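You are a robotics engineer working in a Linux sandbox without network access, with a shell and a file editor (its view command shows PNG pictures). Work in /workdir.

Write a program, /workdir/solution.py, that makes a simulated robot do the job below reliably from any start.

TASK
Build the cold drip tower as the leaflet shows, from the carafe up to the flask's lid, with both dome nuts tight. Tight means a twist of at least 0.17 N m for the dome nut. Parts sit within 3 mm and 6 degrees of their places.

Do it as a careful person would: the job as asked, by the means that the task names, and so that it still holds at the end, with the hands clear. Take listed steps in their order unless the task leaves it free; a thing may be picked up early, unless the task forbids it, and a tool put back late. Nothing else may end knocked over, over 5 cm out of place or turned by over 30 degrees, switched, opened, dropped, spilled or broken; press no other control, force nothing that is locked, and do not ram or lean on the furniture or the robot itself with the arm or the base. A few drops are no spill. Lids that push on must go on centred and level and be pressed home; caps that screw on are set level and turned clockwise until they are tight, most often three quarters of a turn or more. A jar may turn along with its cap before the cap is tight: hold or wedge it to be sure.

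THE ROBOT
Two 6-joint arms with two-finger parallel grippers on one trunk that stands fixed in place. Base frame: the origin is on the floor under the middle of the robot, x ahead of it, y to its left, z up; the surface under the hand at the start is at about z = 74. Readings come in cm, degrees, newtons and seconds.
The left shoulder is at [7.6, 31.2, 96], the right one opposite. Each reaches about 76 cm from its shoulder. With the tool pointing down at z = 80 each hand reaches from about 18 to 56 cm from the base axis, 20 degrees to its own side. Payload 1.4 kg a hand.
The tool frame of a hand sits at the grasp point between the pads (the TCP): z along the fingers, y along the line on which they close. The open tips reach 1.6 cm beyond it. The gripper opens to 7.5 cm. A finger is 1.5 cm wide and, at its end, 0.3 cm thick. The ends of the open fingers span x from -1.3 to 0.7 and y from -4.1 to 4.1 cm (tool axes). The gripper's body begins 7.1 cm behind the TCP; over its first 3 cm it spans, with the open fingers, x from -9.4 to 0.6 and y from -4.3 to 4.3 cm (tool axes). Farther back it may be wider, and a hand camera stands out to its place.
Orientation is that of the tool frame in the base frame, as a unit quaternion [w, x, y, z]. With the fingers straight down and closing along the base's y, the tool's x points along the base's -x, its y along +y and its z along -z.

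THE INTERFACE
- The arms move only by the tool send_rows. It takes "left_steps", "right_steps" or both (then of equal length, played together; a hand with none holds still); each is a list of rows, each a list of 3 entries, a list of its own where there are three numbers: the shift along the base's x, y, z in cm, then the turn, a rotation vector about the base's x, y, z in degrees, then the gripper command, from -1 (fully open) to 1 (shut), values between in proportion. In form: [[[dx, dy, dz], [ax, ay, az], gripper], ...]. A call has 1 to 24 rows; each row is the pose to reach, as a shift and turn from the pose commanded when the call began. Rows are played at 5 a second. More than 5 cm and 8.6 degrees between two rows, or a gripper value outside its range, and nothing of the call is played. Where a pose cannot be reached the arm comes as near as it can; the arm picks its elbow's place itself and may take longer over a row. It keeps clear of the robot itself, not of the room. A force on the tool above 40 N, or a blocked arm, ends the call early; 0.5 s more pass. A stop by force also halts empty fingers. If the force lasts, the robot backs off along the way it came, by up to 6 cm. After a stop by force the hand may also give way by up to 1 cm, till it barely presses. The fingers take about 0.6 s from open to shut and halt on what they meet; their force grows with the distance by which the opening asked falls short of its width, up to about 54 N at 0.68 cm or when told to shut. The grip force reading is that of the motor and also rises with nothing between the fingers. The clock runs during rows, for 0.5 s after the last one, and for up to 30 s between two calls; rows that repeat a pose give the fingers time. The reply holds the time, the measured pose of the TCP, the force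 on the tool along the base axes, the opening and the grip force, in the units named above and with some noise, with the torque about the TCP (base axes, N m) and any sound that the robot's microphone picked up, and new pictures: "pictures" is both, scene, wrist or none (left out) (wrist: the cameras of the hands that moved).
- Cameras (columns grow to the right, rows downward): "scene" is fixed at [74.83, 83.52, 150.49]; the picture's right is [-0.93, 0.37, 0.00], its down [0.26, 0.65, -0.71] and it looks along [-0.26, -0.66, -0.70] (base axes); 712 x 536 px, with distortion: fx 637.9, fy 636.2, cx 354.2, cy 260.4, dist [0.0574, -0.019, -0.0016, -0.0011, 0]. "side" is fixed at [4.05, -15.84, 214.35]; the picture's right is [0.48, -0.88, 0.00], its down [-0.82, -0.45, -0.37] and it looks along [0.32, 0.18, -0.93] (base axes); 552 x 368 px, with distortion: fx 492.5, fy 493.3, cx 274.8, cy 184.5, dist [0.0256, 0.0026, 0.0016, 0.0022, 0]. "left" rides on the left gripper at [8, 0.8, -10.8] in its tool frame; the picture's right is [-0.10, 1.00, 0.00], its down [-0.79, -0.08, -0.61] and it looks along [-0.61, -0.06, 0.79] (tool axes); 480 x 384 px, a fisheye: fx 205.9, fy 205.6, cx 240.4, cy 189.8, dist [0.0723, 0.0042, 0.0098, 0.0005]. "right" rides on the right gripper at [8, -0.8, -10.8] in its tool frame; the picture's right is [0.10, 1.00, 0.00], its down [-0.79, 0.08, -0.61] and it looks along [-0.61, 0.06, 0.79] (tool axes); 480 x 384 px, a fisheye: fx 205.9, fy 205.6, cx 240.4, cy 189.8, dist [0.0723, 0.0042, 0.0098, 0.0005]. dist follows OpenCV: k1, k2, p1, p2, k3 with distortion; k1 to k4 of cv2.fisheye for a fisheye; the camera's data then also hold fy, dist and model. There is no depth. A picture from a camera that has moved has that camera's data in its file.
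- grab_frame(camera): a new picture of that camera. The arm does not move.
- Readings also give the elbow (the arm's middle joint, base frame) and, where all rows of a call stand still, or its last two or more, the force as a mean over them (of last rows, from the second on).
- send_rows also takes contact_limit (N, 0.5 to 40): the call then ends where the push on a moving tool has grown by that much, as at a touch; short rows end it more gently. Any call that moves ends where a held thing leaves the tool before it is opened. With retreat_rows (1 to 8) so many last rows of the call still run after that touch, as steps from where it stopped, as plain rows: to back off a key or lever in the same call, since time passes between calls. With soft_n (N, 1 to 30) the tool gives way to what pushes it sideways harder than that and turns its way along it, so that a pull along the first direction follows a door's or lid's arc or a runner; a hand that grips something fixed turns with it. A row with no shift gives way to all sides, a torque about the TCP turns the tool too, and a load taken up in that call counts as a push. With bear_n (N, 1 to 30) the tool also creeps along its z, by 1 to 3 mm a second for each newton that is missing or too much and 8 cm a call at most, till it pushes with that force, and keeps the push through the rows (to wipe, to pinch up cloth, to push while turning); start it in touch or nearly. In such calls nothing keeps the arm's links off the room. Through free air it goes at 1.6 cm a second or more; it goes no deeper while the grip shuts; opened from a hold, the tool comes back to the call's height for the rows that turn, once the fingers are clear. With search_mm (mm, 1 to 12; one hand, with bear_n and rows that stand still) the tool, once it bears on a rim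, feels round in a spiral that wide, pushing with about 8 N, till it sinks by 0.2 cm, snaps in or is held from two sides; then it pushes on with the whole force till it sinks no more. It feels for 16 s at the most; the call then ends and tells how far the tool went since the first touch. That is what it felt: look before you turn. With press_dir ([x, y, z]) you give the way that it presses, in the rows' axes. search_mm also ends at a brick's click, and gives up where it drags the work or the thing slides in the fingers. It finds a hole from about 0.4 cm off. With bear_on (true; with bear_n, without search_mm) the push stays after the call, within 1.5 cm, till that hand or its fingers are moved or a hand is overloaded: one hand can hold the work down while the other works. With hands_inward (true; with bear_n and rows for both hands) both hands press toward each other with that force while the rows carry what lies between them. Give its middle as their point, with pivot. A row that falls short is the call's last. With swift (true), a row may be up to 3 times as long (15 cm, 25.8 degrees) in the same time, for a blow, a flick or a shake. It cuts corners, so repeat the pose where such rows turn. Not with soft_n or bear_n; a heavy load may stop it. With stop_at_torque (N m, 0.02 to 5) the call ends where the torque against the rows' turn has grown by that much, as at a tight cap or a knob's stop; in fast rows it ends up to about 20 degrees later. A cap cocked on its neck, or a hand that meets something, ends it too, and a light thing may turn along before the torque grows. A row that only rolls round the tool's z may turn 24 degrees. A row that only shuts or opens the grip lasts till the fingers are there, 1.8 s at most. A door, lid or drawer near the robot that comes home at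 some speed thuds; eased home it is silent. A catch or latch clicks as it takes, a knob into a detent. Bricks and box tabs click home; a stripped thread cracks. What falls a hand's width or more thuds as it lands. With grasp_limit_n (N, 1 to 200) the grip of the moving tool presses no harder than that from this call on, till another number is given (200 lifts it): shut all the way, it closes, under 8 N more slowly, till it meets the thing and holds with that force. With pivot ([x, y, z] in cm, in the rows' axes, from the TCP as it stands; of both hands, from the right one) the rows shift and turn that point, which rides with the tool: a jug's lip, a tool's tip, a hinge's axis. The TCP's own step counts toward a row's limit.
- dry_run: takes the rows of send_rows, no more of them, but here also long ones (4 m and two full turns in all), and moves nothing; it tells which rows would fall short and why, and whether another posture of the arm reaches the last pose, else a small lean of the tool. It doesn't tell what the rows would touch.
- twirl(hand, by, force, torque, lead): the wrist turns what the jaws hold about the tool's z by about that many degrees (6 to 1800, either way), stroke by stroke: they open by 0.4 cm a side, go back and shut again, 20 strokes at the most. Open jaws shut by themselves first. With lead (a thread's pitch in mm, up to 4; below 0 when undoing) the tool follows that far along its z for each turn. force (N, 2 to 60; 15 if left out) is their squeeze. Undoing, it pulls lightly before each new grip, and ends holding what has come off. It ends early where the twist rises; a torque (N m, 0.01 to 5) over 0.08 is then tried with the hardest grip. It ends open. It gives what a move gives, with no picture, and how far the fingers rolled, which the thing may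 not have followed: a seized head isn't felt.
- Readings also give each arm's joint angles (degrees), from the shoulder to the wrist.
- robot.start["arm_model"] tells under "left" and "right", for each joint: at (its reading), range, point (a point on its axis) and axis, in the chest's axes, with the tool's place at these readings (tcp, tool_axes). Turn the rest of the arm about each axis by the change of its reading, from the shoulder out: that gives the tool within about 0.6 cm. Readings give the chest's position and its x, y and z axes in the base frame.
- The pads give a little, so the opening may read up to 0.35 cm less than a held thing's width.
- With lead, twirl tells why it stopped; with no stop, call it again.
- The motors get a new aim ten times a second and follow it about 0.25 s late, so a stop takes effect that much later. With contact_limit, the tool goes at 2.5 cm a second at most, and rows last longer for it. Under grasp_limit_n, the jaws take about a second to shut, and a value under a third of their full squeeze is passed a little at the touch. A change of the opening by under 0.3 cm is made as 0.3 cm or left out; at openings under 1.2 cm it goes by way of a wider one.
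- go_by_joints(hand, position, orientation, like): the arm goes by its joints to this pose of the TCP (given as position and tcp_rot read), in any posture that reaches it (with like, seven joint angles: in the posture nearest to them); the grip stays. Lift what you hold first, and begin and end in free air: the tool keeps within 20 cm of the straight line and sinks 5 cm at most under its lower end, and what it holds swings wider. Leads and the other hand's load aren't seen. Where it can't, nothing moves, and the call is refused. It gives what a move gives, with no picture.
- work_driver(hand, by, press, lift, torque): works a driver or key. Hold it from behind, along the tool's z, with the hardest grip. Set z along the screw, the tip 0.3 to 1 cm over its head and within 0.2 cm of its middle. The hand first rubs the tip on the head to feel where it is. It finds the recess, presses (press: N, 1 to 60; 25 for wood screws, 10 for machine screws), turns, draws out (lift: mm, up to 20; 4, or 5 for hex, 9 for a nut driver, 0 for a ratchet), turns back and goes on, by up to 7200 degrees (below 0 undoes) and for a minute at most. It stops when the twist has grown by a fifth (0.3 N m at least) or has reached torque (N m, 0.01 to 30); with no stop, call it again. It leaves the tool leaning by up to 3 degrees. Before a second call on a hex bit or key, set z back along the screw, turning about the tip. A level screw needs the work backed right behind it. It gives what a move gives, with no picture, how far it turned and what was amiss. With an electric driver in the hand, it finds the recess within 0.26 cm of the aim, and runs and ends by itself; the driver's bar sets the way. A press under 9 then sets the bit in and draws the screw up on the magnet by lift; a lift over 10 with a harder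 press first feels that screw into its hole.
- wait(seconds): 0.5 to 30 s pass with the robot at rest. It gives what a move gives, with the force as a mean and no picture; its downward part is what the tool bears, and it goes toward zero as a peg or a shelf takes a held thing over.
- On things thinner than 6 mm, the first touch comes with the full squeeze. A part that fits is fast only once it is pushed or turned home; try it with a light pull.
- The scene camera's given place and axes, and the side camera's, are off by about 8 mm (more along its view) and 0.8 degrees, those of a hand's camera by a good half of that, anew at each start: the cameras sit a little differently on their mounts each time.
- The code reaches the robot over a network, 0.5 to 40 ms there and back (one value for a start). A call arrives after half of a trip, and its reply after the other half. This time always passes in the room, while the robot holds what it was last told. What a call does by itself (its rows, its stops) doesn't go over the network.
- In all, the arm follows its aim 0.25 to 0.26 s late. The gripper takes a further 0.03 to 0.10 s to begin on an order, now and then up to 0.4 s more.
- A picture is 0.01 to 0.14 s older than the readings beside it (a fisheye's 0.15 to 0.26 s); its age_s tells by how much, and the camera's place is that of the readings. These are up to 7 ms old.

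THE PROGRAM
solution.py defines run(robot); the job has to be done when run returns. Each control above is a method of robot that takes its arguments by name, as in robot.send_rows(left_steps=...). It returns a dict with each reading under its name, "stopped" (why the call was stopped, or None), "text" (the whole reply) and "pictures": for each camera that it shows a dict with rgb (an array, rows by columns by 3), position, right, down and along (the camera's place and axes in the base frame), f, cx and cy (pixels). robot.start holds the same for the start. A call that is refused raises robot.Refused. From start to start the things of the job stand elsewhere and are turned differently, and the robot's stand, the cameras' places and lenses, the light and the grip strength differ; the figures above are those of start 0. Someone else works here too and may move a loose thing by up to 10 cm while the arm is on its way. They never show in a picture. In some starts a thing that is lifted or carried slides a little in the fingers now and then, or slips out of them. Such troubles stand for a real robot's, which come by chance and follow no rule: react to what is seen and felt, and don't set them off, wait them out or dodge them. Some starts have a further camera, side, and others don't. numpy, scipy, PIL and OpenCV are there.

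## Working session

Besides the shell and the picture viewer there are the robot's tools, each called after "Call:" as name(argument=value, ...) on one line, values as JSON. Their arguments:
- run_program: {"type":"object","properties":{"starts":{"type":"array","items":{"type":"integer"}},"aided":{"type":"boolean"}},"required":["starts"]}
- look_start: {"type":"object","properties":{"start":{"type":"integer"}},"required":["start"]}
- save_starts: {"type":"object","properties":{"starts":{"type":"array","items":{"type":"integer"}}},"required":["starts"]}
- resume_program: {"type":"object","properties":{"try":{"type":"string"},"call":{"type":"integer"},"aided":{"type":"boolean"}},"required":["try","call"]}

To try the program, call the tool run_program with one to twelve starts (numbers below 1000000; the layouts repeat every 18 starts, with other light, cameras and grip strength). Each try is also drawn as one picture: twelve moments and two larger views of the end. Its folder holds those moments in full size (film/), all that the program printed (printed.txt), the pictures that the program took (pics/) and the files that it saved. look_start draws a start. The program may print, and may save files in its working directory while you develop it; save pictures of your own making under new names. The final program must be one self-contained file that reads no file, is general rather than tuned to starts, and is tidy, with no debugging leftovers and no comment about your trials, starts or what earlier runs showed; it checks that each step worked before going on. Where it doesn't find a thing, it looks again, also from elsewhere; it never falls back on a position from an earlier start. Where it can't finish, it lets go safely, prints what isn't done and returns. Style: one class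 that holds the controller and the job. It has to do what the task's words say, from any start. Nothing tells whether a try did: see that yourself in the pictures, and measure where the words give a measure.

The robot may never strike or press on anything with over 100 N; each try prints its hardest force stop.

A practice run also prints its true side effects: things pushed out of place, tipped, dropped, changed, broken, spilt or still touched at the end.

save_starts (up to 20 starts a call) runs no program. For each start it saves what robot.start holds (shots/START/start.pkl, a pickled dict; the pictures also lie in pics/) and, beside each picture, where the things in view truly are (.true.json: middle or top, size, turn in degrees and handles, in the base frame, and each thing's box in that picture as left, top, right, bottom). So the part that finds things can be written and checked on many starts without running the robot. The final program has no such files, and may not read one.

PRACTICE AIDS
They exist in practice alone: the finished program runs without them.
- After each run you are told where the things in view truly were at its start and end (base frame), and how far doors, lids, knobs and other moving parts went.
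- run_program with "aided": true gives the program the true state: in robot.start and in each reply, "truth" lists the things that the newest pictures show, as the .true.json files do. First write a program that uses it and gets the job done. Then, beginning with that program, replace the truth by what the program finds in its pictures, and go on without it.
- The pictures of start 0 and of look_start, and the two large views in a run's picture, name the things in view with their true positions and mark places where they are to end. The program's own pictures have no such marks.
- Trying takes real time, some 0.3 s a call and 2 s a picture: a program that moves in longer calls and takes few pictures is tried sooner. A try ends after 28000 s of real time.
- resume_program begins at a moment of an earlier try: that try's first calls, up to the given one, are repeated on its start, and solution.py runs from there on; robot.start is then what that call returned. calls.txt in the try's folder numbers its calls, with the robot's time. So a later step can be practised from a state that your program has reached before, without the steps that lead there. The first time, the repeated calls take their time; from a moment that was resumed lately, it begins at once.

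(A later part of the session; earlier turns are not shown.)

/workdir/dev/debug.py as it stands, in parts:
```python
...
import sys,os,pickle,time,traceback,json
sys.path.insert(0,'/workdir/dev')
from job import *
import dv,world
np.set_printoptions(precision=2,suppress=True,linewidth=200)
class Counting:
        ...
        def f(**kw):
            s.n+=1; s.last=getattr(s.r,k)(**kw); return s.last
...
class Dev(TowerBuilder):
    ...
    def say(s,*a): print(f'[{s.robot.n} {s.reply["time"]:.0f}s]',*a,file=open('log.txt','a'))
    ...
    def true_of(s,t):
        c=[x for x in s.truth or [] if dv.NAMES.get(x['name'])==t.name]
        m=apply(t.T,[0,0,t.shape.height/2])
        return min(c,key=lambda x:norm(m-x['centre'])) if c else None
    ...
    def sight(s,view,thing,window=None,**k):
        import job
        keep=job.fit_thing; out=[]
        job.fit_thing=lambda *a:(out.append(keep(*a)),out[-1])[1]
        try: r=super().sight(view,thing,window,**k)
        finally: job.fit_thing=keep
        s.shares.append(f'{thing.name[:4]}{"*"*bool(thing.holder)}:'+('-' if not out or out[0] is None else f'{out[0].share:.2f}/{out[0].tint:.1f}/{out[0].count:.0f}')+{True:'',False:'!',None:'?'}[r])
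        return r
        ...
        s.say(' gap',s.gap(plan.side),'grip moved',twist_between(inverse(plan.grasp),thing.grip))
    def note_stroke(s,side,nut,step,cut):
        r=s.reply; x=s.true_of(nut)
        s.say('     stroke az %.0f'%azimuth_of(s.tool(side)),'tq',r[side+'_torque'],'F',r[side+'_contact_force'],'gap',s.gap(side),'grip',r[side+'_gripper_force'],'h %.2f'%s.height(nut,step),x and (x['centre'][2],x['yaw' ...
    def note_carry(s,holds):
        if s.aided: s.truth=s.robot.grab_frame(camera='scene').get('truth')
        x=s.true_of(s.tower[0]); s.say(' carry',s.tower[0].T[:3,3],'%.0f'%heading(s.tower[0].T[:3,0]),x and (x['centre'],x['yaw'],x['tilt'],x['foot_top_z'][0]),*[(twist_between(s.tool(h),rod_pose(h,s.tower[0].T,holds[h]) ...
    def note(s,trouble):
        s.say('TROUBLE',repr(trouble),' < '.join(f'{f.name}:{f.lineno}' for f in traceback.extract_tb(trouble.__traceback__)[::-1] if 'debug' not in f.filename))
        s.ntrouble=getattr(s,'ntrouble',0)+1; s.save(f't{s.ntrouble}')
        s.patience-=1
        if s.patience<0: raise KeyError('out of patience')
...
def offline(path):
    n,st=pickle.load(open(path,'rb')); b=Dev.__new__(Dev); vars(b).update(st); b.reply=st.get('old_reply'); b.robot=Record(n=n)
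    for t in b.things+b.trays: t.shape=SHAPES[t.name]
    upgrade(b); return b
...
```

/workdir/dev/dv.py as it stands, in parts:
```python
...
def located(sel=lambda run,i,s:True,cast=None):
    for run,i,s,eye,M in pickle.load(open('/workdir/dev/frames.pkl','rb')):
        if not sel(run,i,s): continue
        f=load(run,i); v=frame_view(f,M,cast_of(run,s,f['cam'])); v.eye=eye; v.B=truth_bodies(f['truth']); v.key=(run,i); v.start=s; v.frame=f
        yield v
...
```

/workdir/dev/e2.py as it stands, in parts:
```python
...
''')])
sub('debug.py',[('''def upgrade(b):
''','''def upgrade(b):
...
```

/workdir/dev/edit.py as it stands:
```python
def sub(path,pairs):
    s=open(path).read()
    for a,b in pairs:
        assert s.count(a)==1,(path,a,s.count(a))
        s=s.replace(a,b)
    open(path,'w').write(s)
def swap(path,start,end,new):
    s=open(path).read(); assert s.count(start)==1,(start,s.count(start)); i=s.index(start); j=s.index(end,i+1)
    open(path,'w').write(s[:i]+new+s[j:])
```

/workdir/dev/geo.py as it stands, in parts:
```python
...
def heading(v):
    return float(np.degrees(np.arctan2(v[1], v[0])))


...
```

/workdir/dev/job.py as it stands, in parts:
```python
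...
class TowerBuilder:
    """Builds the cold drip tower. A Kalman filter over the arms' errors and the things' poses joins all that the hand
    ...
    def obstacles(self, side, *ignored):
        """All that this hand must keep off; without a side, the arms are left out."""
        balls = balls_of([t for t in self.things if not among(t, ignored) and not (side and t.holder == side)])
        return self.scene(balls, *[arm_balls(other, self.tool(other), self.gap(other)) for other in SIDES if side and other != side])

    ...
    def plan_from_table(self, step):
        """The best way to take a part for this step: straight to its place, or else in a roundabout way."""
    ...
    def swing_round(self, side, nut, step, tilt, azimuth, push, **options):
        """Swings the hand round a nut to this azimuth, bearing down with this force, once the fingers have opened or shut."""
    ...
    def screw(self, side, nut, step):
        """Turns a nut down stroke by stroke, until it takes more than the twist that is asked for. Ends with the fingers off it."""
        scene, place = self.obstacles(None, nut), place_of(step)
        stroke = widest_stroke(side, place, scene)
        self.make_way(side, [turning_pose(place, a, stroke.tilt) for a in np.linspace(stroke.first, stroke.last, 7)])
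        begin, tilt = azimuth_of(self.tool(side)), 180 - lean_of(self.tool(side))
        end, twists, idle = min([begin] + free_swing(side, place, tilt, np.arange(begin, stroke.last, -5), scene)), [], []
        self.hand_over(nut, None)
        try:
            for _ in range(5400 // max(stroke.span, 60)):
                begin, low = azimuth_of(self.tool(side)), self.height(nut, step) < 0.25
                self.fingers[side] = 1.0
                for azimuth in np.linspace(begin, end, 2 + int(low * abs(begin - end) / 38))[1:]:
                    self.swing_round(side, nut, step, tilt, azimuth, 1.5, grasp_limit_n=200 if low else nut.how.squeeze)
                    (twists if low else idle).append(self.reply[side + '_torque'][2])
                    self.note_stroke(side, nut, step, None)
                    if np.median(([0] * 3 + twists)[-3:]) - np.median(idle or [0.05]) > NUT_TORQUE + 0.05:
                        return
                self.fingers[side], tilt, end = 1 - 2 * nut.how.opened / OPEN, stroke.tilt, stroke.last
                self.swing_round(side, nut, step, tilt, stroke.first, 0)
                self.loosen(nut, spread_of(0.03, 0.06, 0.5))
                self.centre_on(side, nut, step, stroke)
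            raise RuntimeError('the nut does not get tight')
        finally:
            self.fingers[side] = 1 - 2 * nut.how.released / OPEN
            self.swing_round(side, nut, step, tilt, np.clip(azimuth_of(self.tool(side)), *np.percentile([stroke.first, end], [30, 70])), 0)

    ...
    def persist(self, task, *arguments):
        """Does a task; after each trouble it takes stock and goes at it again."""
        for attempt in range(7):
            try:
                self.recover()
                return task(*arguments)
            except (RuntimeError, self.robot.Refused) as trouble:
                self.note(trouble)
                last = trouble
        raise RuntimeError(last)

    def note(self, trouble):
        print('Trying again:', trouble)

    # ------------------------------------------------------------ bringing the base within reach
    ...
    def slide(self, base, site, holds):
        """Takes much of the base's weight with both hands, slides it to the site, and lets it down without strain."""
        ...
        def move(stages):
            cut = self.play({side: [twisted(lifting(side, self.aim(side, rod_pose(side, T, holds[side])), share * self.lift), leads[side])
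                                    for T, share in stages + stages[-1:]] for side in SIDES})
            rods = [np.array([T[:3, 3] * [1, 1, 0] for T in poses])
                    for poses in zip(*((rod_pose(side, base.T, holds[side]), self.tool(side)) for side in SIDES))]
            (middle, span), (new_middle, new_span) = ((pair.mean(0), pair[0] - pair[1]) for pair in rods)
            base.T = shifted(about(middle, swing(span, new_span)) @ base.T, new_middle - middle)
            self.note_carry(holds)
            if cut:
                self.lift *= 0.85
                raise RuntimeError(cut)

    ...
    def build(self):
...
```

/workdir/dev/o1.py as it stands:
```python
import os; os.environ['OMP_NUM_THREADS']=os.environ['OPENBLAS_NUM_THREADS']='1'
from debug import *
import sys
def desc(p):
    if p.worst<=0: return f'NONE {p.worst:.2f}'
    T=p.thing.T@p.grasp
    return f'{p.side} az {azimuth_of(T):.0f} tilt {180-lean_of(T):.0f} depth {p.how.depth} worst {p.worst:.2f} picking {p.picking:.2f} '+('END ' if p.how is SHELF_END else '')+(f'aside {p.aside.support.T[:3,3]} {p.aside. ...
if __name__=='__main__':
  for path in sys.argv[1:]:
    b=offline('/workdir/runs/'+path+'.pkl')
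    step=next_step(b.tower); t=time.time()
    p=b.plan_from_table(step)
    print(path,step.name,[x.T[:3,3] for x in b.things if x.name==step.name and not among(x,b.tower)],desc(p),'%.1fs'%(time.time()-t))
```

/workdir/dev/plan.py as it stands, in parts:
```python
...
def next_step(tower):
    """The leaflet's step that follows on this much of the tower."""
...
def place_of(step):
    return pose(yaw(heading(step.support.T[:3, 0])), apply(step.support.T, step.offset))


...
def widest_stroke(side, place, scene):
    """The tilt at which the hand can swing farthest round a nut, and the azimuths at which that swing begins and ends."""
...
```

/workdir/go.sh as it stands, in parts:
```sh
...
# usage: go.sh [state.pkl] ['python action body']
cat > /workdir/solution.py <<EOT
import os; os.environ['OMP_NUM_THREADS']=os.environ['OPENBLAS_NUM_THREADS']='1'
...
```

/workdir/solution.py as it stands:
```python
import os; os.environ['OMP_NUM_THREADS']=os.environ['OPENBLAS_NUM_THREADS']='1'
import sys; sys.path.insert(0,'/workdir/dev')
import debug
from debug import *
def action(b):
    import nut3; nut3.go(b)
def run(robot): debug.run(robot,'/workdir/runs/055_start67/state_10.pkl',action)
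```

```bash
cd /workdir; sed -n 1,330p dev/plan.py
```

```text
from geo import *
from arm import *
from shapes import *

# ---------------------------------------------------------------- clearances and routes

# The room that each solid of a hand (tips, shanks, roots, body, camera), the arm and a held thing need for close work.
ROOM_NEEDED = np.array([0.15, 0.15, 0.35, 0.35, 0.6, 0.6, 0.7, 0.7, 0.9, 0.9, 0.9, 1.2, 0.5])
MARGIN_NEEDED = 3.0
ROUTE_GAP, TIGHT_GAP = 2.5, 1.4
STAND_FRONT = 17.5
ROBOT = [box((-40, STAND_FRONT), (-45, 45), (0, 87))] + [box((-6, 11), (y - 6, y + 6), (0, 104)) for y in (-30, 30)]


def tray_frame(tray):
    """A tray's pose with x pointing away from the robot."""
    return pose(yaw(wrap(heading(tray.T[:3, 1]), 90)), tray.T[:3, 3])


def room_round(tray):
    """The robot's stand and shoulders, and the leaflet and the wall that border on the right-hand tray."""
    leaflet = [(x - 0.085 * y, y, z) for x, z in ((22, 0), (32, 40), (50, 0), (50, 40)) for y in (-35, 23)]
    wall = itertools.product((-80, 80), (-60, -25), (-74, 120))
    return ROBOT + [hull(apply(tray_frame(tray), leaflet)), hull(apply(tray_frame(tray), list(wall)))]


def ridges_of(trays, holders):
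    """Balls along the trays' rims, along the ribs of the right-hand one on which the shelves lie, and round the pegs and cups."""
    points = [np.zeros((0, 3))]
    for tray in trays:
        corners = np.array([[1, 1, 1], [-1, 1, 1], [-1, -1, 1], [1, -1, 1]]) * (tray.shape.outer.corners.max(0) - 0.3)
        points += [apply(tray.T, np.linspace(corners[k - 1], corners[k], 40)) for k in range(4)]
    for tray, x, y in itertools.product(trays[1:], RIB_PAIRS, (-RIB_SPAN, RIB_SPAN)):
        points.append(apply(tray_frame(tray), np.linspace([x - 2.7, y, RIB_TOP - 0.3], [x + 2.7, y, RIB_TOP - 0.3], 9)))
    balls = [solid_balls(HOLDERS[name]) + [*home[:3, 3], 0] for name, home in holders]
    return np.vstack(balls + [np.pad(np.vstack(points), ((0, 0), (0, 1)), constant_values=0.3)])


def balls_of(things, swell=0.0):
    return np.vstack([np.zeros((0, 4))] + [np.c_[apply(t.T, t.shape.balls[:, :3]), t.shape.balls[:, 3] + swell] for t in things])


def arm_balls(side, T, gap):
    """Balls that stand for an arm and its hand as the other arm's obstacle."""
    hand = hand_shape(side, round(gap))
    points = np.vstack([hand.corners, hand.balls[::5, :3]])
    balls = [np.c_[apply(T, points), np.full(len(points), 2.5)]]
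    joints = posture(side, T)
    if joints is not None:
        centres, radii = link_balls(joints)
        balls.append(np.c_[centres, radii + 2.5])
    return np.vstack(balls)


def depth_in(planes, points):
    """About how far each point lies outside a convex solid, or outside each of a stack of them."""
    return (planes[..., :3] @ points.T + planes[..., 3:]).max(-2)


def clearances(side, T, gap, scene, load=None):
    """How far each solid of the hand, the arm and the load are from all obstacles, and the joints from their limits."""
    balls, room = scene.balls, scene.room
    joints = posture(side, T) and posture(side, twisted(T, -error_rates(side, T) @ scene.errors[side]))
    gaps = np.full(len(ROOM_NEEDED), 9.0)
    if joints is None or joints.margin < 0:
        return -gaps, -90.0
    hand = hand_shape(side, round(gap, 1))
    local = apply(inverse(T), balls[:, :3])
    near = (np.abs(local - hand.middle) < np.array([13, 10, 13]) + balls[:, 3:]).all(1)
    if near.any():
        gaps[:-2] = (depth_in(hand.planes, local[near]) - balls[near, 3]).min(1)
    corners = apply(T, hand.corners)
    centres, radii = link_balls(joints)
    free = np.min([corners[:, 2] - TABLE - TRAY_FLOOR] + [depth_in(solid.planes, corners) for solid in room], 0)
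    np.minimum.at(gaps, hand.owners, free)
    gaps[-2] = min([(depth_in(solid.planes, centres[2:]) - radii[2:]).min() for solid in room] + [9.0])
    if len(balls):
        gaps[-2] = min(gaps[-2], ((cdist(centres, balls[:, :3]) - balls[:, 3]).min(1) - radii).min())
    if load is not None:
        outer, corners = load.shape.outer, apply(T @ load.grip, load.shape.outer.corners)
        gaps[-1] = min([corners[:, 2].min() - TABLE - TRAY_FLOOR] + [depth_in(solid.planes, corners).min() for solid in room])
        if len(balls):
            gaps[-1] = min(gaps[-1], (depth_in(outer.planes, apply(inverse(load.grip), local)) - balls[:, 3]).min())
    return gaps, joints.margin


def ease(side, stations, scene):
    """How comfortable the worst of these (pose, finger gap) pairs is: 1 will just do, 3 is plenty."""
    worst = 3.0
    for T, gap in stations:
        gaps, margin = clearances(side, T, gap, scene)
        worst = min(worst, (gaps / ROOM_NEEDED).min(), margin / MARGIN_NEEDED)
        if worst < 0:
            break
    return worst


def hands_apart(*hands):
    """The same for two hands, each a (side, pose, finger gap), that come close to each other."""
    worst = 3.0
    for (side, T, gap), (other, B, width) in (hands, hands[::-1]):
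        points = apply(inverse(T) @ B, hand_shape(other, round(width, 1)).balls[:, :3])
        gaps = depth_in(hand_shape(side, round(gap, 1)).planes, points).min(1)
        worst = min(worst, (gaps / ROOM_NEEDED[:-2]).min() / 2)
    return worst


def pose_distance(A, B):
    return norm(A[:3, 3] - B[:3, 3]) + 8 * norm(A[:3, :3] - B[:3, :3])


def way_out(T, room_at, needed):
    """The nearest pose in the open that a straight move up or back reaches from T, or T itself."""
    gap, margin = room_at(T)
    back, ways = -toward(azimuth_of(T)), []
    for direction in (UP, unit(2 * UP + back), unit(UP + back), unit(UP + 3 * back), back):
        for distance in np.arange(0, 20, 0.75):
            here, free = room_at(shifted(T, distance * direction))
            if here < min(gap - 0.15, 1.0) or free < min(margin - 0.5, MARGIN_NEEDED):
                break
            if here >= needed + 0.2:
                ways.append(distance * direction)
                break
    return shifted(T, min(ways, key=norm, default=0))


def find_route(start, goal, room_at, needed, random):
    """Poses that lead from the start to the goal in straight legs; room_at gives a pose's clearance and joint margin."""
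    ends = [(T, *room_at(T)) for T in (start, goal)]

    def fits(T):
        gap, margin = room_at(T)
        return (gap >= min([needed] + [g - 0.15 + 0.25 * max(norm(T[:3, 3] - E[:3, 3]) - 1, 0) for E, g, _ in ends])
                and margin >= min([MARGIN_NEEDED] + [m - 0.5 for _, _, m in ends if m > 0]))

    def free(A, B):
        steps = steps_between(A, B, 1.5, 5)[:-1]
        return all(fits(T) for T in steps[2::5] + steps)

    if free(start, goal):
        return [goal]
    trees = [[start]], [[goal]]
    whole = twist_between(start, goal)
    for attempt in range(900):
        T = twisted(start, whole * np.clip(random.uniform(-0.4, 1.4), 0, 1))
        spread = random.uniform(0.2, 1 + attempt / 150)
        step = random.standard_normal(5) * [7, 7, 6, 18, 12] * spread
        T = pose(yaw(step[3]) @ T[:3, :3] @ turn([0, step[4], 0]), T[:3, 3] + step[:3] + spread * np.array([-2, 0, 4]))
        if not fits(T):
            continue
        joined = []
        for tree in trees:
            nearest = sorted(tree, key=lambda branch: pose_distance(branch[-1], T))[:2]
            joined.append(next((branch + [T] for branch in tree[:1] + nearest if free(branch[-1], T)), None))
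            tree += [joined[-1]] if joined[-1] else []
        if all(joined):
            path, route = joined[0] + joined[1][-2::-1], []
            while len(path) > 1:
                path = path[next(k for k in range(len(path) - 1, 0, -1) if k == 1 or free(path[0], path[k])):]
                route.append(path[0])
            return route
    return None


def easing(count):
    """How much of a move is done after each of so many rows, if it starts and ends gently."""
    t = np.arange(1, count + 1) / count
    return t * t * (3 - 2 * t)


def eased_steps(poses, strides):
    """Rows along a path that slow down at its ends and corners."""
    rows = []
    for A, B, stride in zip(poses, poses[1:], np.broadcast_to(strides, len(poses) - 1)):
        twist = twist_between(A, B)
        count = max(1, int(np.ceil(1.5 * max(norm(twist[:3]) / stride, norm(twist[3:]) / 8))))
        rows += [twisted(A, twist * share) for share in easing(count)]
    return rows


# ---------------------------------------------------------------- how each part is handled


def handling(width, heights, tilts, squeeze, entry, rise=1.0, slack=1.4, short=0.0, press=0.0, along=0.1):
    """The fingertips reach down to one of these heights on a part, where it is so wide, and lean by one of the tilts.

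    The part first touches its seat when it is entry above it. The fingers bring it to within short, press it, open by
    slack and rise. With a slack below zero they hold it from within."""
    return Record(width=width, heights=heights, tilts=tilts, squeeze=squeeze, entry=entry, rise=rise, short=short, press=press,
                  along=along, depth=None, inside=slack < 0, released=min(OPEN, width + slack), opened=min(OPEN, width + (2.2 if slack > 0 else slack)))


HANDLING = dict(
    carafe=handling(5.84, (3.2,), (45, 40, 52, 33), 20, 0.55),
    collar=handling(5.0, (0.7,), (36, 42, 30, 24), 20, 0.9),
    shelf=handling(2.7, (-0.65, -0.45), (27, 30, 23, 33, 36, 39), 200, 1.0, rise=3.0, slack=-1.9),
    beaker=handling(5.6, (3.6,), (45, 40, 52, 33), 20, 1.2),
    filter=handling(1.38, (3.2,), (26, 32, 20), 20, 5.5, rise=3.5, slack=0.6),
    dish=handling(5.8, (0.7,), (36, 42, 30, 24), 20, 0.65, short=0.25),
    spacer=handling(1.58, (6.0, 4.5), (45, 52, 38, 60), 15, 1.0),
    nut=handling(2.4, (0.35,), (36, 42, 30), 20, 1.0, short=0.65),
    valve=handling(4.96, (2.5,), (40, 46, 33), 25, 2.17),
    seal=handling(4.42, (1.35,), (38, 44, 32), 5, 1.46, short=1.1),
    flask=handling(5.78, (5.0, 3.6), (48, 55, 42), 35, 1.9, press=10),
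    lid=handling(1.56, (1.8,), (44, 49, 38), 35, 0.65, press=5))
SHELF_END = handling(5.78, (0.1, 0.4), (30, 38, 20, 46, 52, 58, 10), 200, 1.0, rise=3.0, along=-7.3)
ANY_TILT = (36, 27, 45, 18, 9, 0, -6, -12, 54, 63, 72)

# How wide a fallen part is where it can be taken, and at which of its heights that is.
GIRTHS = dict(carafe=(5.84, 2.8, 1.6, 4.2), beaker=(5.6, 3.0, 4.5), flask=(5.78, 4.5, 6.5), spacer=(1.58, 2.5, 4.0), collar=(5.0, 1.5),
              dish=(5.8, 1.15), filter=(4.74, 0.3), seal=(3.52, 0.7), lid=(5.88, 1.0), valve=(4.96, 3.05), nut=(2.4, 0.6))

# Fingers that spread in a shelf's hole hold it firmly only while they are so deep in it that their gap stays under this.
DEEP_GAP = 2.78

# The leaflet: each part, what it sits on, on which rod, and how high.
LEAFLET = (('carafe', 'base', 0, BASE_TOP - 0.55), ('collar', 'carafe', 0, 7.69), ('shelf', 'base', 0, SLEEVE_TOP),
           ('beaker', 'shelf', 0, 0.0), ('filter', 'beaker', 0, 1.68), ('dish', 'beaker', 0, 6.54),
           ('spacer', 'base', 1, SLEEVE_TOP + 1.2), ('spacer', 'base', -1, SLEEVE_TOP + 1.2), ('shelf', 'base', 0, SLEEVE_TOP + 11.7),
           ('nut', 'base', 1, SLEEVE_TOP + 12.9), ('nut', 'base', -1, SLEEVE_TOP + 12.9), ('valve', 'shelf', 0, -0.97),
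           ('seal', 'valve', 0, 2.6), ('flask', 'seal', 0, 0.3), ('lid', 'flask', 0, 8.85))
HARDEST_PRESS, BASE_LIFT, LONGEST_LEAD, ROD_OPENING = 28.0, 5.3, 4.8, 5.5
FINGERTIP = np.array([0.65, 0, 1.62])
SPINS = [pose(yaw(angle)) for angle in np.arange(0, 360, 7.5)]


def next_step(tower):
    """The leaflet's step that follows on this much of the tower."""
    name, on, rod, height = LEAFLET[len(tower) - 1]
    entry = ROD_TOP - height if on == 'base' and name != 'carafe' else HANDLING[name].entry
    return Record(name=name, support=[thing for thing in tower if thing.name == on][-1],
                  offset=np.array([rod * ROD_SPAN, 0, height]), entry=entry, short=HANDLING[name].short, leeway=0.6 if entry > 10 else 0.3,
                  leans=((entry - 2.4, entry + 1.6), (0, 10 * (name == 'shelf'))), footing=np.zeros(2))


def step_aside(name, T, lean=0):
    """The step that stands a part here for the time being; it may be let go leaning on its edge."""
    footing = np.minimum(SHAPES[name].outer.corners[:, :2].max(0), RIB_SPAN)
    return Record(name=name, support=Record(T=T), offset=np.zeros(3), entry=1.5, short=0.3, leans=((0,), (lean,)), footing=footing)


def place_of(step):
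    return pose(yaw(heading(step.support.T[:3, 0])), apply(step.support.T, step.offset))


def hovering(step, T, height):
    """The tool's pose that has a part so high over its place, from the pose T that has it there.

    Round the tops of the rods a shelf leans about its long axis, which leaves its holes in line and adds to the reach."""
    place, lean, axis = place_of(step), np.interp(height, *step.leans), toward(azimuth_of(T) + 90)
    if not step.footing.any():
        axis = place[:3, 0] * np.sign(place[:3, 0] @ axis)
    edge = norm(axis @ place[:3, 1::-1] * step.footing) * np.sin(np.radians(abs(lean)))
    return raised(about(place[:3, 3], -lean * axis) @ T, height + edge)


def makeshifts(thing):
    """The ways to hold a part that serve for moving it to a handier place. On a fallen one the fingertips reach a depth past its axis."""
    how = HANDLING[thing.name]
    if fallen(thing):
        width, *heights = GIRTHS[thing.name]
        tilts = [tilt + sign * lean_of(thing.T) for tilt in (25, 40, 10, -5, 52) for sign in (1, -1)]
        return [varied(handling(width, heights, tilts, how.squeeze, how.entry, rise=3.0), press=how.press, depth=depth) for depth in (1.2, 0.7, 0.3)]
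    if thing.name == 'shelf':
        return [SHELF_END, varied(how, heights=(-0.5, 0.1), tilts=(27, 18, 34, 41))]
    return [varied(how, tilts=ANY_TILT)]


def trust(how, height, tilt):
    """How far a grip can be relied on, on the scale of comfort: a shelf tips on fingers that are steep or shallow in it."""
    if how.inside:
        return np.interp(tilt, (30, 33, 39, 45), (3, 0.8, 0.4, 0.25)) * (1 if height < -0.3 else 0.2)
    return 2 * how.depth if how.depth else 3.0


def fingertips_at(point, azimuth, tilt):
    axes = tool_axes(azimuth, tilt)
    return pose(axes, point - axes @ FINGERTIP)


def grasp_frame(how, height, tilt):
    """The tool's pose in a part's frame, coming from the part's -x."""
    if how.depth:
        axes = tool_axes(0, tilt)
        return pose(axes, height * UP - axes @ (FINGERTIP - [0.5 + 0.45 * how.depth, 0, how.depth]))
    along = how.along + np.interp(tilt, (-12, 0, 18, 30, 55, 90), (-0.85, -0.6, -0.25, 0, 0, 0.7))
    return fingertips_at([0.032 * tilt - 0.85 if how.inside else along, 0, height], 0, tilt)


def standoff(thing, grasp):
    """The pose above a grasp from which the fingertips just clear the thing."""
    axis = thing.T[:3, 2] if thing.name == 'shelf' or thing.holder else UP
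    top = (apply(thing.T, thing.shape.outer.corners) @ axis).max()
    return shifted(grasp, (top + 2.8 - grasp[:3, 3] @ axis) * axis)


def backed(T, distance):
    return shifted(T, -distance * toward(azimuth_of(T)))


def leaving(thing, how, T):
    """The poses by which a hand withdraws from a part that it has let go."""
    up = raised(T, how.rise)
    return [up] if how is SHELF_END or how.depth else [up, backed(up, min(thing.shape.radius, 3) + 2.5)]


def pick_stations(thing, how, grasp):
    above = standoff(thing, grasp)
    return [(grasp, how.width)] * how.inside + [(T, how.opened) for T in (grasp, (grasp + above) / 2, above, raised(grasp, 4.5))]


def seat_stations(thing, how, T, step):
    way_down = [hovering(step, T, height) for height in np.linspace(step.entry + 2, step.short, 2 + int(step.entry / 2))]
    way_off = way_down[-1:] + leaving(thing, how, way_down[-1])
    return [(A, how.released) for A in way_off[:1]] + [(A, how.width) for A in way_down] + [(A, how.released) for A in way_off[1:]]


def best_pose(side, candidates, stations_of, scene):
    """The most comfortable of these tool poses, with a liking for those that point away from the shoulder."""
    best = -9.0, None
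    aside = [abs(wrap(azimuth_of(T) - heading(T[:3, 3] - SHOULDERS[side]))) / 90 + abs(T[2, 1]) for T in candidates]
    for k in np.argsort(aside):
        if aside[k] < 1.2 and 3 - aside[k] > best[0]:
            score = ease(side, stations_of(candidates[k]), scene)
            score -= aside[k] * np.clip(score - 1, 0.1, 1)
            best = max(best, (score, candidates[k]), key=lambda pair: pair[0])
    return best


def seat_pose(side, thing, how, grip, step, scene):
```

```bash
cd /workdir/dev; cat > r1.py <<'EOT'
# regression of plans with the present arm model
from o1 import *
for run in sys.argv[1:]:
    out=[]; t=time.time()
    for k in range(15):
        p=f'/workdir/runs/{run}/state_{k}.pkl'
        if not os.path.exists(p): p=f'/workdir/runs/{run}/state_survey.pkl' if k==0 else None
        if not p: continue
        b=offline(p); step=next_step(b.tower); pl=b.plan_from_table(step)
        s=f'{step.name[:4]}:{pl.worst:.1f}'+('a' if pl.worst>0 and pl.aside else 'm' if pl.worst>0 and pl.meeting else '')
        if step.name=='nut' and pl.worst>0:
            try: st=widest_stroke(pl.side,place_of(step),b.obstacles(None,pl.thing)); s+=f'({st.span})'
            except RuntimeError as e: s+='(NONE)'
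        out.append(s)
    print(run,' '.join(out),'%.0fs'%(time.time()-t),flush=True)
EOT
(python3 r1.py 055_start64 055_start66 055_start69 055_start56 055_start67 055_start54 > /tmp/r1a.txt 2>&1 &) ; (python3 r1.py 055_start68 055_start70 055_start59 055_start55 051_start39 051_start44 > /tmp/r1b.txt 2>&1 &); sed -n 330,640p plan.py
```

```text
def seat_pose(side, thing, how, grip, step, scene):
    """The best pose of the tool that puts a thing, which it holds at this grip, in its place."""
    candidates = [place_of(step) @ spin @ inverse(grip) for spin in (SPINS if thing.shape.round else SPINS[::24])]
    return best_pose(side, candidates, lambda T: seat_stations(thing, how, T, step), scene)


def grasps_on(thing, hows, sides, scene):
    """The ways in which these hands can take a thing where it lies, the best first."""
    options = []
    for how, side in itertools.product(hows, sides):
        across = max(abs(heading(thing.T[:3, 3] - SHOULDERS[side])) - 40, 0) / 50
        for (rank, tilt), (level, height) in itertools.product(enumerate(how.tilts), enumerate(how.heights)):
            grasps = [thing.T @ spin @ grasp_frame(how, height, tilt) for spin in (SPINS[::24] if how is SHELF_END else SPINS)]
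            for choice in [grasps] if thing.shape.round else [[T] for T in grasps]:
                picking, T = best_pose(side, choice, lambda T: pick_stations(thing, how, T), scene)
                if picking > 0:
                    options.append(Record(thing=thing, how=how, side=side, grasp=inverse(thing.T) @ T,
                                          picking=min(picking, trust(how, height, tilt)), dislike=0.1 * rank + 0.4 * level + across))
    return sorted(options, key=lambda option: option.dislike - min(option.picking, 2))


def plan_transfer(options, step, scene):
    """The one of these grasps that best suits both the thing where it lies and its place."""
    best = Record(score=-9.0, worst=-9.0)
    for option in options:
        if min(option.picking, 2) - option.dislike > best.score:
            seating, _ = seat_pose(option.side, option.thing, option.how, inverse(option.grasp), step, scene)
            worst = min(option.picking, seating)
            score = min(worst, 2) + 0.1 * max(option.picking, seating) - 0.3 - option.dislike * np.clip(worst, 0.2, 1)
            if score > best.score:
                best = Record(score=score, worst=worst, aside=None, meeting=None, **vars(option))
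    return best


def known_table(trays):
    """The corners of what is table for certain: no nearer than the trays, and no farther out."""
    corners = np.vstack([apply(tray.T, tray.shape.outer.corners) for tray in trays])
    return corners[:, :2].min(0), np.array([np.inf, corners[:, 1].max()])


def on_table(points, trays):
    low, high = known_table(trays)
    return ((points[:, :2] > low) & (points[:, :2] < high)).all()


def spots_for(thing, others, trays, holders):
    """Free places, some way apart, where a part can stand for a while, the handiest first."""
    points = balls_of(others)[:, :3]
    if thing.name in ('valve', 'flask'):
        return [home for name, home in holders if name == thing.name]
    if thing.name == 'shelf':
        spots = [tray_frame(trays[1]) @ pose(yaw(90 + angle), [x, 0, RIB_TOP]) for x in RIB_PAIRS for angle in (0, 12, -12, 24, -24)]
    else:
        points, spots = np.vstack([points, ridges_of(trays, holders)[:, :3]]), []
        for cell in table_cells((24, -44), (66, 54), 1.5):
            on_tray = min(beyond(tray, cell) for tray in trays) < 0
            if on_tray or on_table(thing.shape.outer.corners + cell - [2, 0, 0], trays):
                spots.append(pose(None, cell + on_tray * TRAY_FLOOR * UP))
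    gaps = [beyond(body(thing.name, T), points).min() for T in spots]
    costs = [norm((T[:2, 3] - [42, 0]) * [1, 0.3]) - 2 * min(gap, 5) for T, gap in zip(spots, gaps)]
    chosen = []
    for k in np.argsort(costs, kind='stable'):
        if gaps[k] > 1.5 and all(thing.name == 'shelf' or pose_distance(spots[k], T) > 3.5 for T in chosen):
            chosen.append(spots[k])
    return chosen


def steps_aside(name, spots, leans):
    return [step_aside(name, spot, lean) for lean in leans for spot in spots[:100]]


def meeting_place(holds, scene):
    """A pose in the air, low and little leaned, for a part that each hand has at its (pose in the part's frame, gap) pairs."""
    random, places = np.random.default_rng(2), []
    side = next(iter(holds))
    for *point, swerve, tilt, roll in random.uniform([28, -28, TABLE + 12, -70, 0, -100], [54, 38, TABLE + 48, 70, 100, 100], (6000, 6)):
        place = pose(tool_axes(heading(point - SHOULDERS[side]) + swerve, tilt, roll), point) @ inverse(holds[side][0][0])
        joints = {hand: posture(hand, place @ stations[0][0]) for hand, stations in holds.items()}
        if all(arm and arm.margin > 15 for arm in joints.values()):
            wrists = sum(np.abs(arm.angles[3:]).sum() for arm in joints.values())
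            places.append((point[2] + lean_of(place) / 4 + wrists / 12, place, joints))
    for _, place, joints in sorted(places, key=lambda entry: entry[0])[:300]:
        balls = {hand: np.vstack([scene.balls, np.c_[link_balls(joints[OTHER[hand]])]]) + [0, 0, 0, 3] for hand in holds}
        if all(ease(hand, [(place @ T, gap) for T, gap in holds[hand]], varied(scene, balls=balls[hand])) > 2 for hand in holds):
            return place
    return None


def parting(T):
    """The pose to which a hand draws back along its fingers."""
    return T @ pose(None, [0, 0, -8])


def plan_pass(options, sides, step, scene):
    """The one of these grasps from which the other hand can best take a part over in the air, and how and where it does."""
    how, thing, passes = HANDLING[step.name], body(step.name, np.eye(4)), []

    @lru_cache(maxsize=None)
    def seating(side, tilt, height, spin):
        comfort, _ = seat_pose(side, thing, how, inverse(SPINS[spin] @ grasp_frame(how, height, tilt)), step, scene)
        return max(comfort if side in sides else 0, 0.3 * thing.shape.round)

    for option in options:
        giver, taker = option.side, OTHER[option.side]
        for (rank, tilt), height, spin in itertools.product(enumerate(how.tilts), how.heights, range(0, len(SPINS), 2)):
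            worst = min(option.picking, trust(how, height, tilt), seating(taker, tilt, height, spin * (not thing.shape.round)))
            grasp = SPINS[spin] @ grasp_frame(how, height, tilt)
            holds = {taker: [(T, how.opened) for T in (grasp, raised(grasp, 2), standoff(thing, grasp), parting(standoff(thing, grasp)))],
                     giver: [(option.grasp, option.how.width), (option.grasp, option.how.released), (parting(option.grasp), option.how.released)]}
            pairs = [(hold, holds[giver][0]) for hold in holds[taker][:3]] + [((grasp, how.width), hold) for hold in holds[giver][:2]]
            for a, b in pairs:
                worst = worst if worst < 0.25 else min(worst, hands_apart((taker, *a), (giver, *b)))
            if worst >= 0.25:
                passes.append((worst - 0.05 * rank - 0.2 * option.dislike, worst, option, grasp, holds))
    for _, worst, option, grasp, holds in sorted(passes, key=lambda entry: -entry[0])[:24:2]:
        place = meeting_place(holds, scene)
        if place is not None:
            return Record(worst=min(worst, 0.8), aside=None, meeting=Record(place=place, grasp=grasp), **vars(option))
    return Record(worst=-9.0)


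def plan_relay(options, spots, sides, step, scene):
    """The grasp and the spot by which a part gets to where it can be taken for its step."""
    best, tries = Record(worst=0.0, aside=None), 0
    for aside in steps_aside(step.name, spots, (0, 12, -8, 24) if step.name == 'shelf' else (0,)):
        first = plan_transfer(options[:12], aside, scene)
        if first.worst > best.worst + 0.1:
            thing = body(step.name, aside.support.T)
            onward = plan_transfer(grasps_on(thing, [HANDLING[step.name]], sides, scene), step, scene).worst
            if onward < min(first.worst, 0.5) and step.name == 'shelf' and tries < 3:
                onward = max(onward, plan_pass(grasps_on(thing, [SHELF_END], SIDES, scene)[:4], sides, step, scene).worst - 0.2)
            best = max(best, varied(first, worst=min(first.worst, onward), aside=aside), key=lambda plan: plan.worst)
            tries += 1
        if best.worst > 1 or tries == 12:
            break
    return best


def plan_rake(shelf, tray, scene):
    """The hand, its pose with the shut fingertips in a shelf's hole, and the pull that draws the hole nearer, between the ribs or beside them."""
    side, hole = nearer_side(shelf.T[:3, 3]), apply(shelf.T, 0.55 * UP)
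    x, y, _ = apply(inverse(tray_frame(tray)), hole)
    pull = tray_frame(tray)[:3, :3] @ [min(RIB_PAIRS[1] - 1.5 - x, -3.5), 2 * RIB_SPAN * np.sign(y) * (abs(y) > 8.5) - y, 0]
    pull *= min(8 / norm(pull), 1)
    poses = [fingertips_at(hole, heading(hole - SHOULDERS[side]), tilt) for tilt in range(36, 60)]
    scores = [min(ease(side, [(A, 0) for A in (T, raised(T, 3.5), shifted(T, pull))], scene), 1) for T in poses]
    return Record(side=side, T=poses[np.argmax(scores)], pull=pull) if max(scores) > 0.3 and x > RIB_PAIRS[1] - 4 else None


def turning_pose(place, azimuth, tilt):
    return pose(yaw(azimuth), place[:3, 3]) @ grasp_frame(HANDLING['nut'], HANDLING['nut'].heights[0], tilt)


def swing_poses(side, place, begin, end):
    """The poses by which a hand swings round a nut from one (azimuth, tilt) to another, paced by its fastest joint."""
    way = np.linspace(begin, end, 25)
    joints = [posture(side, reachable(side, turning_pose(place, *pair), 1)) for pair in way]
    paces = [np.abs(b.angles - a.angles).max() if a and b else 0 for a, b in zip(joints, joints[1:])]
    travel = np.cumsum([0, *np.maximum(paces, norm(way[1] - way[0]) + 1e-6)])
    marks = travel[-1] * easing(1 + int(travel[-1] / 13))
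    return [turning_pose(place, *(np.interp(mark, travel, column) for column in way.T)) for mark in marks]


def free_swing(side, place, tilt, azimuths, scene):
    """Those of these azimuths, from the first on, through which the hand can swing round a nut."""
    def free(azimuth):
        return ease(side, [(raised(turning_pose(place, azimuth, tilt), h), HANDLING['nut'].opened) for h in (0.3, 0.9)], scene) > 1.3

    return list(itertools.takewhile(free, azimuths))


def widest_stroke(side, place, scene):
    """The tilt at which the hand can swing farthest round a nut, and the azimuths at which that swing begins and ends."""
    bearing, strokes = heading(place[:3, 3] - SHOULDERS[side]), [Record(tilt=36, first=0, last=0, span=0)]
    for tilt, bias in itertools.product((36, 44, 52, 28), (0, 30, -30)):
        ends = [free_swing(side, place, tilt, bearing + np.arange(bias, sign * 71, sign * 5), scene) for sign in (1, -1)]
        strokes += [Record(tilt=tilt, first=ends[0][-1], last=ends[1][-1], span=int(ends[0][-1] - ends[1][-1]))] if ends[0] else []
    return max(strokes, key=lambda stroke: stroke.span)


def pressing_pose(side, point, gap, force, scene):
    """The best pose of the tool in which its fingertips can bear down on a point with this force, and its comfort."""
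    def comfort(T):
        free = ease(side, [(T, gap), (raised(T, 2.5), gap)], scene)
        joints = free > 0 and posture(side, leaning_on(side, T, -force * UP))
        return min(free, joints.margin / (2 * MARGIN_NEEDED), 1.5) if joints else -9.0

    bearing = heading(point - SHOULDERS[side])
    T = max((fingertips_at(point, bearing + swerve, tilt) for tilt in range(24, 56, 5) for swerve in (0, 15, -15)), key=comfort)
    return comfort(T), T


def sides_for(step, scene):
    """The hands that can finish a step once they have the part."""
    if step.name != 'nut':
        return SIDES
    spans = {side: widest_stroke(side, place_of(step), scene).span for side in SIDES}
    return [side for side in SIDES if spans[side] >= 0.75 * max(spans.values())]


# ---------------------------------------------------------------- where the tower is built


def site_comfort(site, parts, scene_of, to_beat=-9.0):
    """How comfortable the worst step of the leaflet is with the base at this site."""
    tower, worst = [body('base', site)], 1.5
    while len(tower) <= len(LEAFLET) and worst > to_beat:
        step = next_step(tower)
        thing = min((part for part in parts if part.name == step.name), key=lambda part: norm(part.T[:3, 3] - SHOULDERS['right']))
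        parts = [part for part in parts if part is not thing]
        scene, place, how = scene_of(balls_of(tower + parts)), place_of(step), HANDLING[thing.name]
        side, best = nearer_side(thing.T[:3, 3]), -9.0
        if thing.name == 'nut':
            span, side = max((widest_stroke(side, place, scene).span, side) for side in SIDES)
            worst = min(worst, span / 100)
        if thing.name == 'seal':
            worst = min(worst, pressing_pose(side, place[:3, 3] + thing.shape.height * UP, 3.0, HARDEST_PRESS, scene)[0])
        for (rank, tilt), spin in itertools.product(enumerate(how.tilts), SPINS[:1] if thing.shape.round else SPINS[:24:3]):
            most = min(worst, 1.5 - 0.15 * rank, trust(how, how.heights[0], tilt))
            if best < most:
                grip = inverse(spin @ grasp_frame(how, how.heights[0], tilt))
                best = max(best, min(seat_pose(side, thing, how, grip, step, scene)[0], most))
        if best > to_beat and beyond(tower[0], apply(thing.T, thing.shape.outer.corners)).min() < 8:
            direct = plan_transfer(grasps_on(thing, [how], SIDES, scene), step, scene).worst + 0.2
            relays = grasps_on(thing, makeshifts(thing), SIDES, scene) if direct < best else []
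            best = min(best, max([direct] + [0.8 * min(option.picking, 1) for option in relays]))
        worst = min(worst, best)
        tower.append(body(thing.name, place))
    return worst


def sites_for(base, parts, trays, ridges):
    """Distinct places for the base that keep clear of the other things all the way there, the handiest first."""
    loose = balls_of(parts)[:, :3]
    points, sites, given = np.vstack([loose, ridges[:, :3]]), [], []
    for cell, angle in itertools.product(table_cells((35, -6), (50, 15), 0.75), range(-90, 90, 10)):
        rotation = wrap(angle - heading(base.T[:3, 0]), 180)
        site = pose(yaw(rotation) @ base.T[:3, :3], cell)
        gap = on_table(apply(site, base.shape.outer.corners) + [0.8, 0, 0], trays) and beyond(body('base', site), points).min()
        if gap > 1.2:
            reach = max(norm((cell - SHOULDERS['right'])[:2]) - 48.5, 0)
            cost = np.hypot(cell[0] - 41 + 3 * abs(site[0, 0]), (cell[1] - 2) / 1.5) + reach + abs(rotation) / 20 - min(gap, 5)
            sites.append((cost, site))
    for _, site in sorted(sites, key=lambda pair: pair[0]):
        if all(pose_distance(site, T) > 1.4 for T in given):
            given.append(site)
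            if all(beyond(body('base', T), loose).min() > 1.0 for T in steps_between(base.T, site, 3, 10)):
                yield site


def rod_pose(side, site, hold):
    """The tool's pose on a rod of the base at this site."""
    foot = apply(site, [hold.rod * ROD_SPAN, 0, 0])
    return pose(yaw(heading(foot - SHOULDERS[side]) + hold.swerve), foot) @ pose(tool_axes(0, hold.tilt), [0.4, 0, hold.height])


def lifting(side, T, share=1.0):
    """The command at which an arm takes this share of its lift on a rod; one that leads too far would count as blocked."""
    lead = norm(leaning_on(side, T, BASE_LIFT * UP)[:3, 3] - T[:3, 3])
    return leaning_on(side, T, share * BASE_LIFT * min(LONGEST_LEAD / lead, 1) * UP)


def plan_slide(base, site, scene):
    """How both hands can hold the rods to slide the base to this site, or None."""
    sites = [base.T, twisted(base.T, twist_between(base.T, site) / 2), site]

    def comfort(side, hold, other=None):
        worst = 3.0
        for k, T in enumerate(sites):
            tool, balls = rod_pose(side, T, hold), [scene.balls, balls_of([body('base', T)])]
            balls += [arm_balls(OTHER[side], rod_pose(OTHER[side], T, other), ROD_OPENING)] if other else []
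            stations = [(tool, ROD_OPENING)] + [(backed(tool, 4), ROD_OPENING)] * (k != 1)
            worst = min(worst, ease(side, stations, varied(scene, balls=np.vstack(balls))))
            joints = worst > 0 and posture(side, lifting(side, raised(tool, 1)))
            if not joints:
                return -9.0
            worst = min(worst, joints.margin / MARGIN_NEEDED)
        return worst - hold.height / 25 - abs(hold.swerve) / 100

    best = 0.0, None
    for rod in (1, -1):
        options = {}
        for side, sign in OUTWARD.items():
            holds = [Record(rod=rod * sign, height=height, tilt=tilt, swerve=swerve)
                     for height, tilt, swerve in itertools.product((11, 17, 22), (56, 64, 72, 80), (0, 20, -20, 40, -40))]
            options[side] = sorted(((comfort(side, hold), hold) for hold in holds), key=lambda pair: -pair[0])[:12]
        for (a, left), (b, right) in itertools.product(*options.values()):
            if min(a, b) > best[0]:
                score = min(comfort('left', left, right), comfort('right', right, left))
                best = max(best, (score, dict(left=left, right=right)), key=lambda pair: pair[0])
    return best[1]


def choose_site(base, parts, trays, scene_of):
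    """A better site for the base and the holds that take it there, or None if it is best left where it stands."""
    comfort, choice = site_comfort(base.T, parts, scene_of), None
    for site in itertools.islice(sites_for(base, parts, trays, scene_of().balls), 40 * (comfort < 0.75)):
        to_beat = max(comfort + 0.1, 0)
        better = site_comfort(site, parts, scene_of, to_beat)
        holds = better > to_beat and plan_slide(base, site, scene_of(balls_of(parts)))
        if holds:
            comfort, choice = better, (site, holds)
        if comfort > 0.95:
            break
    return choice
```

```bash
cd /workdir/dev; cat > e3.py <<'EOT'
from edit import *
sub('job.py',[
("""                    self.note_stroke(side, nut, step, None)
""",""),
("""            self.note_carry(holds)
""",""),
("""                self.note(trouble)
                last = trouble
        raise RuntimeError(last)

    def note(self, trouble):
        print('Trying again:', trouble)
""","""                print('Setback:', trouble)
                last = trouble
        raise RuntimeError(last)
"""),
])
sub('debug.py',[
("""    def note_stroke(s,side,nut,step,cut):
        r=s.reply; x=s.true_of(nut)
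""","""    def swing_round(s,side,nut,step,tilt,az,push,**o):
        super().swing_round(side,nut,step,tilt,az,push,**o)
        if not push: return
        r=s.reply; x=s.true_of(nut)
"""),
("""    def note_carry(s,holds):
""","""    def slide(s,base,site,holds):
        s.say('slide to',site[:3,3],'%.0f'%heading(site[:3,0]))
        try: super().slide(base,site,holds)
        finally: s.note_carry(holds)
    def noted(s,f,*a):
        try: return f(*a)
        except (RuntimeError,s.robot.Refused) as t: s.note(t); raise
    def recover(s): s.noted(super().recover)
    def persist(s,task,*a): return super().persist(lambda *a:s.noted(task,*a),*a)
    def note_carry(s,holds):
"""),
("""        import job
        keep=job.fit_thing; out=[]
        job.fit_thing=lambda *a:(out.append(keep(*a)),out[-1])[1]
        try: r=super().sight(view,thing,window,**k)
        finally: job.fit_thing=keep
""","""        G=TowerBuilder.sight.__globals__
        keep=G['fit_thing']; out=[]
        G['fit_thing']=lambda *a:(out.append(keep(*a)),out[-1])[1]
        try: r=super().sight(view,thing,window,**k)
        finally: G['fit_thing']=keep
"""),
(" if 'debug' not in f.filename",""),
])
EOT
python3 e3.py
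cat > ../mk.py <<'EOT'
# mk.py        -> final.py and solution.py (pure);  mk.py dev -> solution.py with the logging wrapper appended
import sys,re
D='/workdir/dev/'
HEAD='''"""Builds a cold drip tower with two arms, guided by the cameras on the hands.

Solid models of the parts are fitted to the edges in the pictures. The base is first slid to where both hands can reach
the whole tower; then the parts go on in the leaflet's order, and each is checked in its place before the next."""

'''
def strip(n): return re.sub(r'^from (geo|arm|shapes|vision|plan|job) import \*\n','',open(D+n+'.py').read(),flags=re.M).strip('\n')
body=HEAD+'\n\n\n'.join(strip(n) for n in ('geo','arm','shapes','vision','plan','job'))
pure=body+'\n\n\ndef run(robot):\n    TowerBuilder(robot).build()\n'
open('/workdir/final.py','w').write(pure)
if sys.argv[1:]==['dev']:
    dev=strip('debug').replace("sys.path.insert(0,'/workdir/dev')\n",'').replace('import dv,world\n','').replace('dv.NAMES','NAMES')
    names=[l for l in open(D+'dv.py') if l.startswith('NAMES=')][0]
    pure=body+'\n\n\n'+names+dev+'\n'
open('/workdir/solution.py','w').write(pure)
print(len(pure.splitlines()),'lines')
EOT
cd ..; python3 mk.py dev; python3 -c "import solution; print('ok')"; python3 -m pyflakes final.py 2>&1 | head; cat /tmp/r1a.txt /tmp/r1b.txt; cat dev/vision.py | head -120
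```

```text
2781 lines
ok
python3.13: No module named pyflakes
from geo import *
from shapes import *

# ---------------------------------------------------------------- pictures

EDGE_NOISE, EDGE_BIAS, EDGES_THAT_COUNT = 0.7, 0.2, 50


def camera_pose(picture):
    u, _, vt = np.linalg.svd(np.array([picture['right'], picture['down'], picture['along']], float).T)
    return pose(u @ vt, picture['position'])


def make_view(picture, eye, cast):
    """A hand camera's picture with its log brightness and chroma; eye is the camera's pose."""
    rgb = picture['rgb'].astype(np.float32)
    log = np.log(cv2.GaussianBlur(rgb, (0, 0), 0.7) + 6)
    tone = np.dstack([np.log(rgb.mean(2) + 12), log[..., 0] - log[..., 1] - cast[0], log[..., 2] - log[..., 1] - cast[1]])
    return Record(rgb=rgb, tone=tone.astype(np.float32), eye=eye, f=np.array([picture['f'], picture['fy']]),
                  c=np.array([picture['cx'], picture['cy']]), k=np.asarray(picture['dist'], float))


def pixels(view, points):
    q = (points - view.eye[:3, 3]) @ view.eye[:3, :3]
    r = np.hypot(q[..., 0], q[..., 1]) + 1e-9
    t = np.arctan2(r, q[..., 2])
    bent = t * np.polyval(np.r_[view.k[::-1], 1.0], t * t)
    return q[..., :2] * (bent / r)[..., None] * view.f + view.c


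def sample(image, uv):
    uv = np.asarray(uv, np.float32)
    return cv2.remap(image, uv[..., 0], uv[..., 1], cv2.INTER_LINEAR, borderMode=cv2.BORDER_REPLICATE)


def in_picture(view, uv, border=3):
    u, v = uv[..., 0], uv[..., 1]
    height, width = view.rgb.shape[:2]
    inside = (u > border) & (u < width - 1 - border) & (v > border) & (v < height - 1 - border)
    return inside & (np.hypot(u - view.c[0], v - view.c[1]) < 1.12 * view.f[0])


def table_chroma(view):
    """The chroma of the bare table, which is the brighter part of the area ahead."""
    uv = pixels(view, np.array(list(itertools.product(range(32, 72, 2), range(-16, 36, 2), [TABLE]))))
    tone = sample(view.tone, uv[in_picture(view, uv)][None])[0]
    return np.median(tone[tone[:, 0] > np.median(tone[:, 0]), 1:], 0)


def crosses(solid, eye, ends):
    """Which of the segments from the eye to the ends pass through a solid."""
    ray = ends - eye
    if solid.kind == 'hull':
        rate, depth = ray @ solid.planes[:, :3].T, solid.planes[:, :3] @ eye + solid.planes[:, 3]
        t = -depth / np.where(np.abs(rate) < 1e-9, 1e-9, rate)
        entering = rate < -1e-9
        return np.maximum(np.where(entering, t, 0).max(1), 0) < np.minimum(np.where(entering, 1, t).min(1), 1)
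    dz = np.where(np.abs(ray[:, 2]) < 1e-9, 1e-9, ray[:, 2])
    ta, tb = (solid.z0 - eye[2]) / dz, (solid.z1 - eye[2]) / dz
    lo, hi = np.maximum(np.minimum(ta, tb), 0), np.minimum(np.maximum(ta, tb), 1)
    slope = (solid.r1 - solid.r0) / (solid.z1 - solid.z0)
    r, dr, e = solid.r0 + slope * (eye[2] - solid.z0), slope * dz, eye[:2] - solid.at
    a, b, c = (ray[:, :2] ** 2).sum(1) - dr * dr, ray[:, :2] @ e - r * dr, e @ e - r * r
    a = np.where(np.abs(a) < 1e-9, 1e-9, a)
    if solid.kind == 'band':
        root = np.sqrt(np.maximum(b * b - a * c, 0))
        t = np.stack([-b - root, -b + root]) / a
        return (root > 0) & ((t > lo) & (t < hi)).any(0)
    t = np.stack([lo, hi, np.clip(-b / a, lo, np.maximum(lo, hi))])
    return (lo < hi) & ((a * t * t + 2 * b * t + c).min(0) < 0)


def hidden(eye, points, things, glass=False):
    """Which of the points the things hide from the eye, or else which of them lie behind their glass."""
    rays = unit(points - eye)
    ends, blocked = points - 0.12 * rays, np.zeros(len(points), bool)
    for thing in things:
        offset = middle_of(thing) - eye
        along = np.clip(rays @ offset, 0, np.linalg.norm(points - eye, axis=1))
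        if not (np.linalg.norm(offset - along[:, None] * rays, axis=1) < thing.shape.size).any():
            continue
        back = inverse(thing.T)
        local_eye, local_ends = apply(back, eye), apply(back, ends)
        for solid in thing.shape.solids:
            if solid.colour == 'glass' if glass else solid.opaque:
                blocked |= crosses(solid, local_eye, local_ends)
    return blocked


def solid_edges(solid, eye, step):
    """Candidate edges of a solid in its own frame: points, tangents, points within the material, and which are creases."""
    out = []

    def ring(r, z, within, crease):
        count = int(np.clip(2 * np.pi * r / step, 12, 72))
        a = (np.arange(count) + 0.5) * 2 * np.pi / count + np.arctan2(*(eye[:2] - solid.at)[::-1])
        radial, centre = np.stack([np.cos(a), np.sin(a), 0 * a], 1), np.append(solid.at, 0)
        tangents = radial[:, [1, 0, 2]] * [-1, 1, 0]
        out.append((centre + z * UP + r * radial, tangents, centre + within[1] * UP + within[0] * radial, crease))

    def line(a, b, within, crease=False):
        count = int(np.clip(round(norm(b - a) / step), 1, 40))
        points = a + np.outer((np.arange(count) + 0.5) / count, b - a)
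        out.append((points, np.tile(unit(b - a), (count, 1)), np.tile(within, (count, 1)), crease))

    if solid.kind == 'hull':
        for a, b, upper in solid.lines:
            line(a, b, np.append(solid.middle[:2], a[2] - 0.01) if upper else solid.middle, upper and eye[2] > a[2] + 2)
    elif solid.kind == 'bore':
        ring(solid.r0, solid.z0, (solid.r0 + 0.2, solid.z0), True)
    else:
        e = eye[:2] - solid.at
        steepness = (eye[2] - solid.z1) / (norm(e) + 1e-9) if solid.flat else 0
        if solid.kind == 'band':
            for z in (solid.z0, solid.z1):
                ring(solid.r0, z, (solid.r0, solid.middle[2]), True)
        else:
            ring(solid.r1, solid.z1, (0, solid.z1 if steepness > 0.35 else solid.middle[2]), steepness > 0.35)
            if steepness < 0.9:
                ring(solid.r0, solid.z0, (0, solid.middle[2]), False)
```

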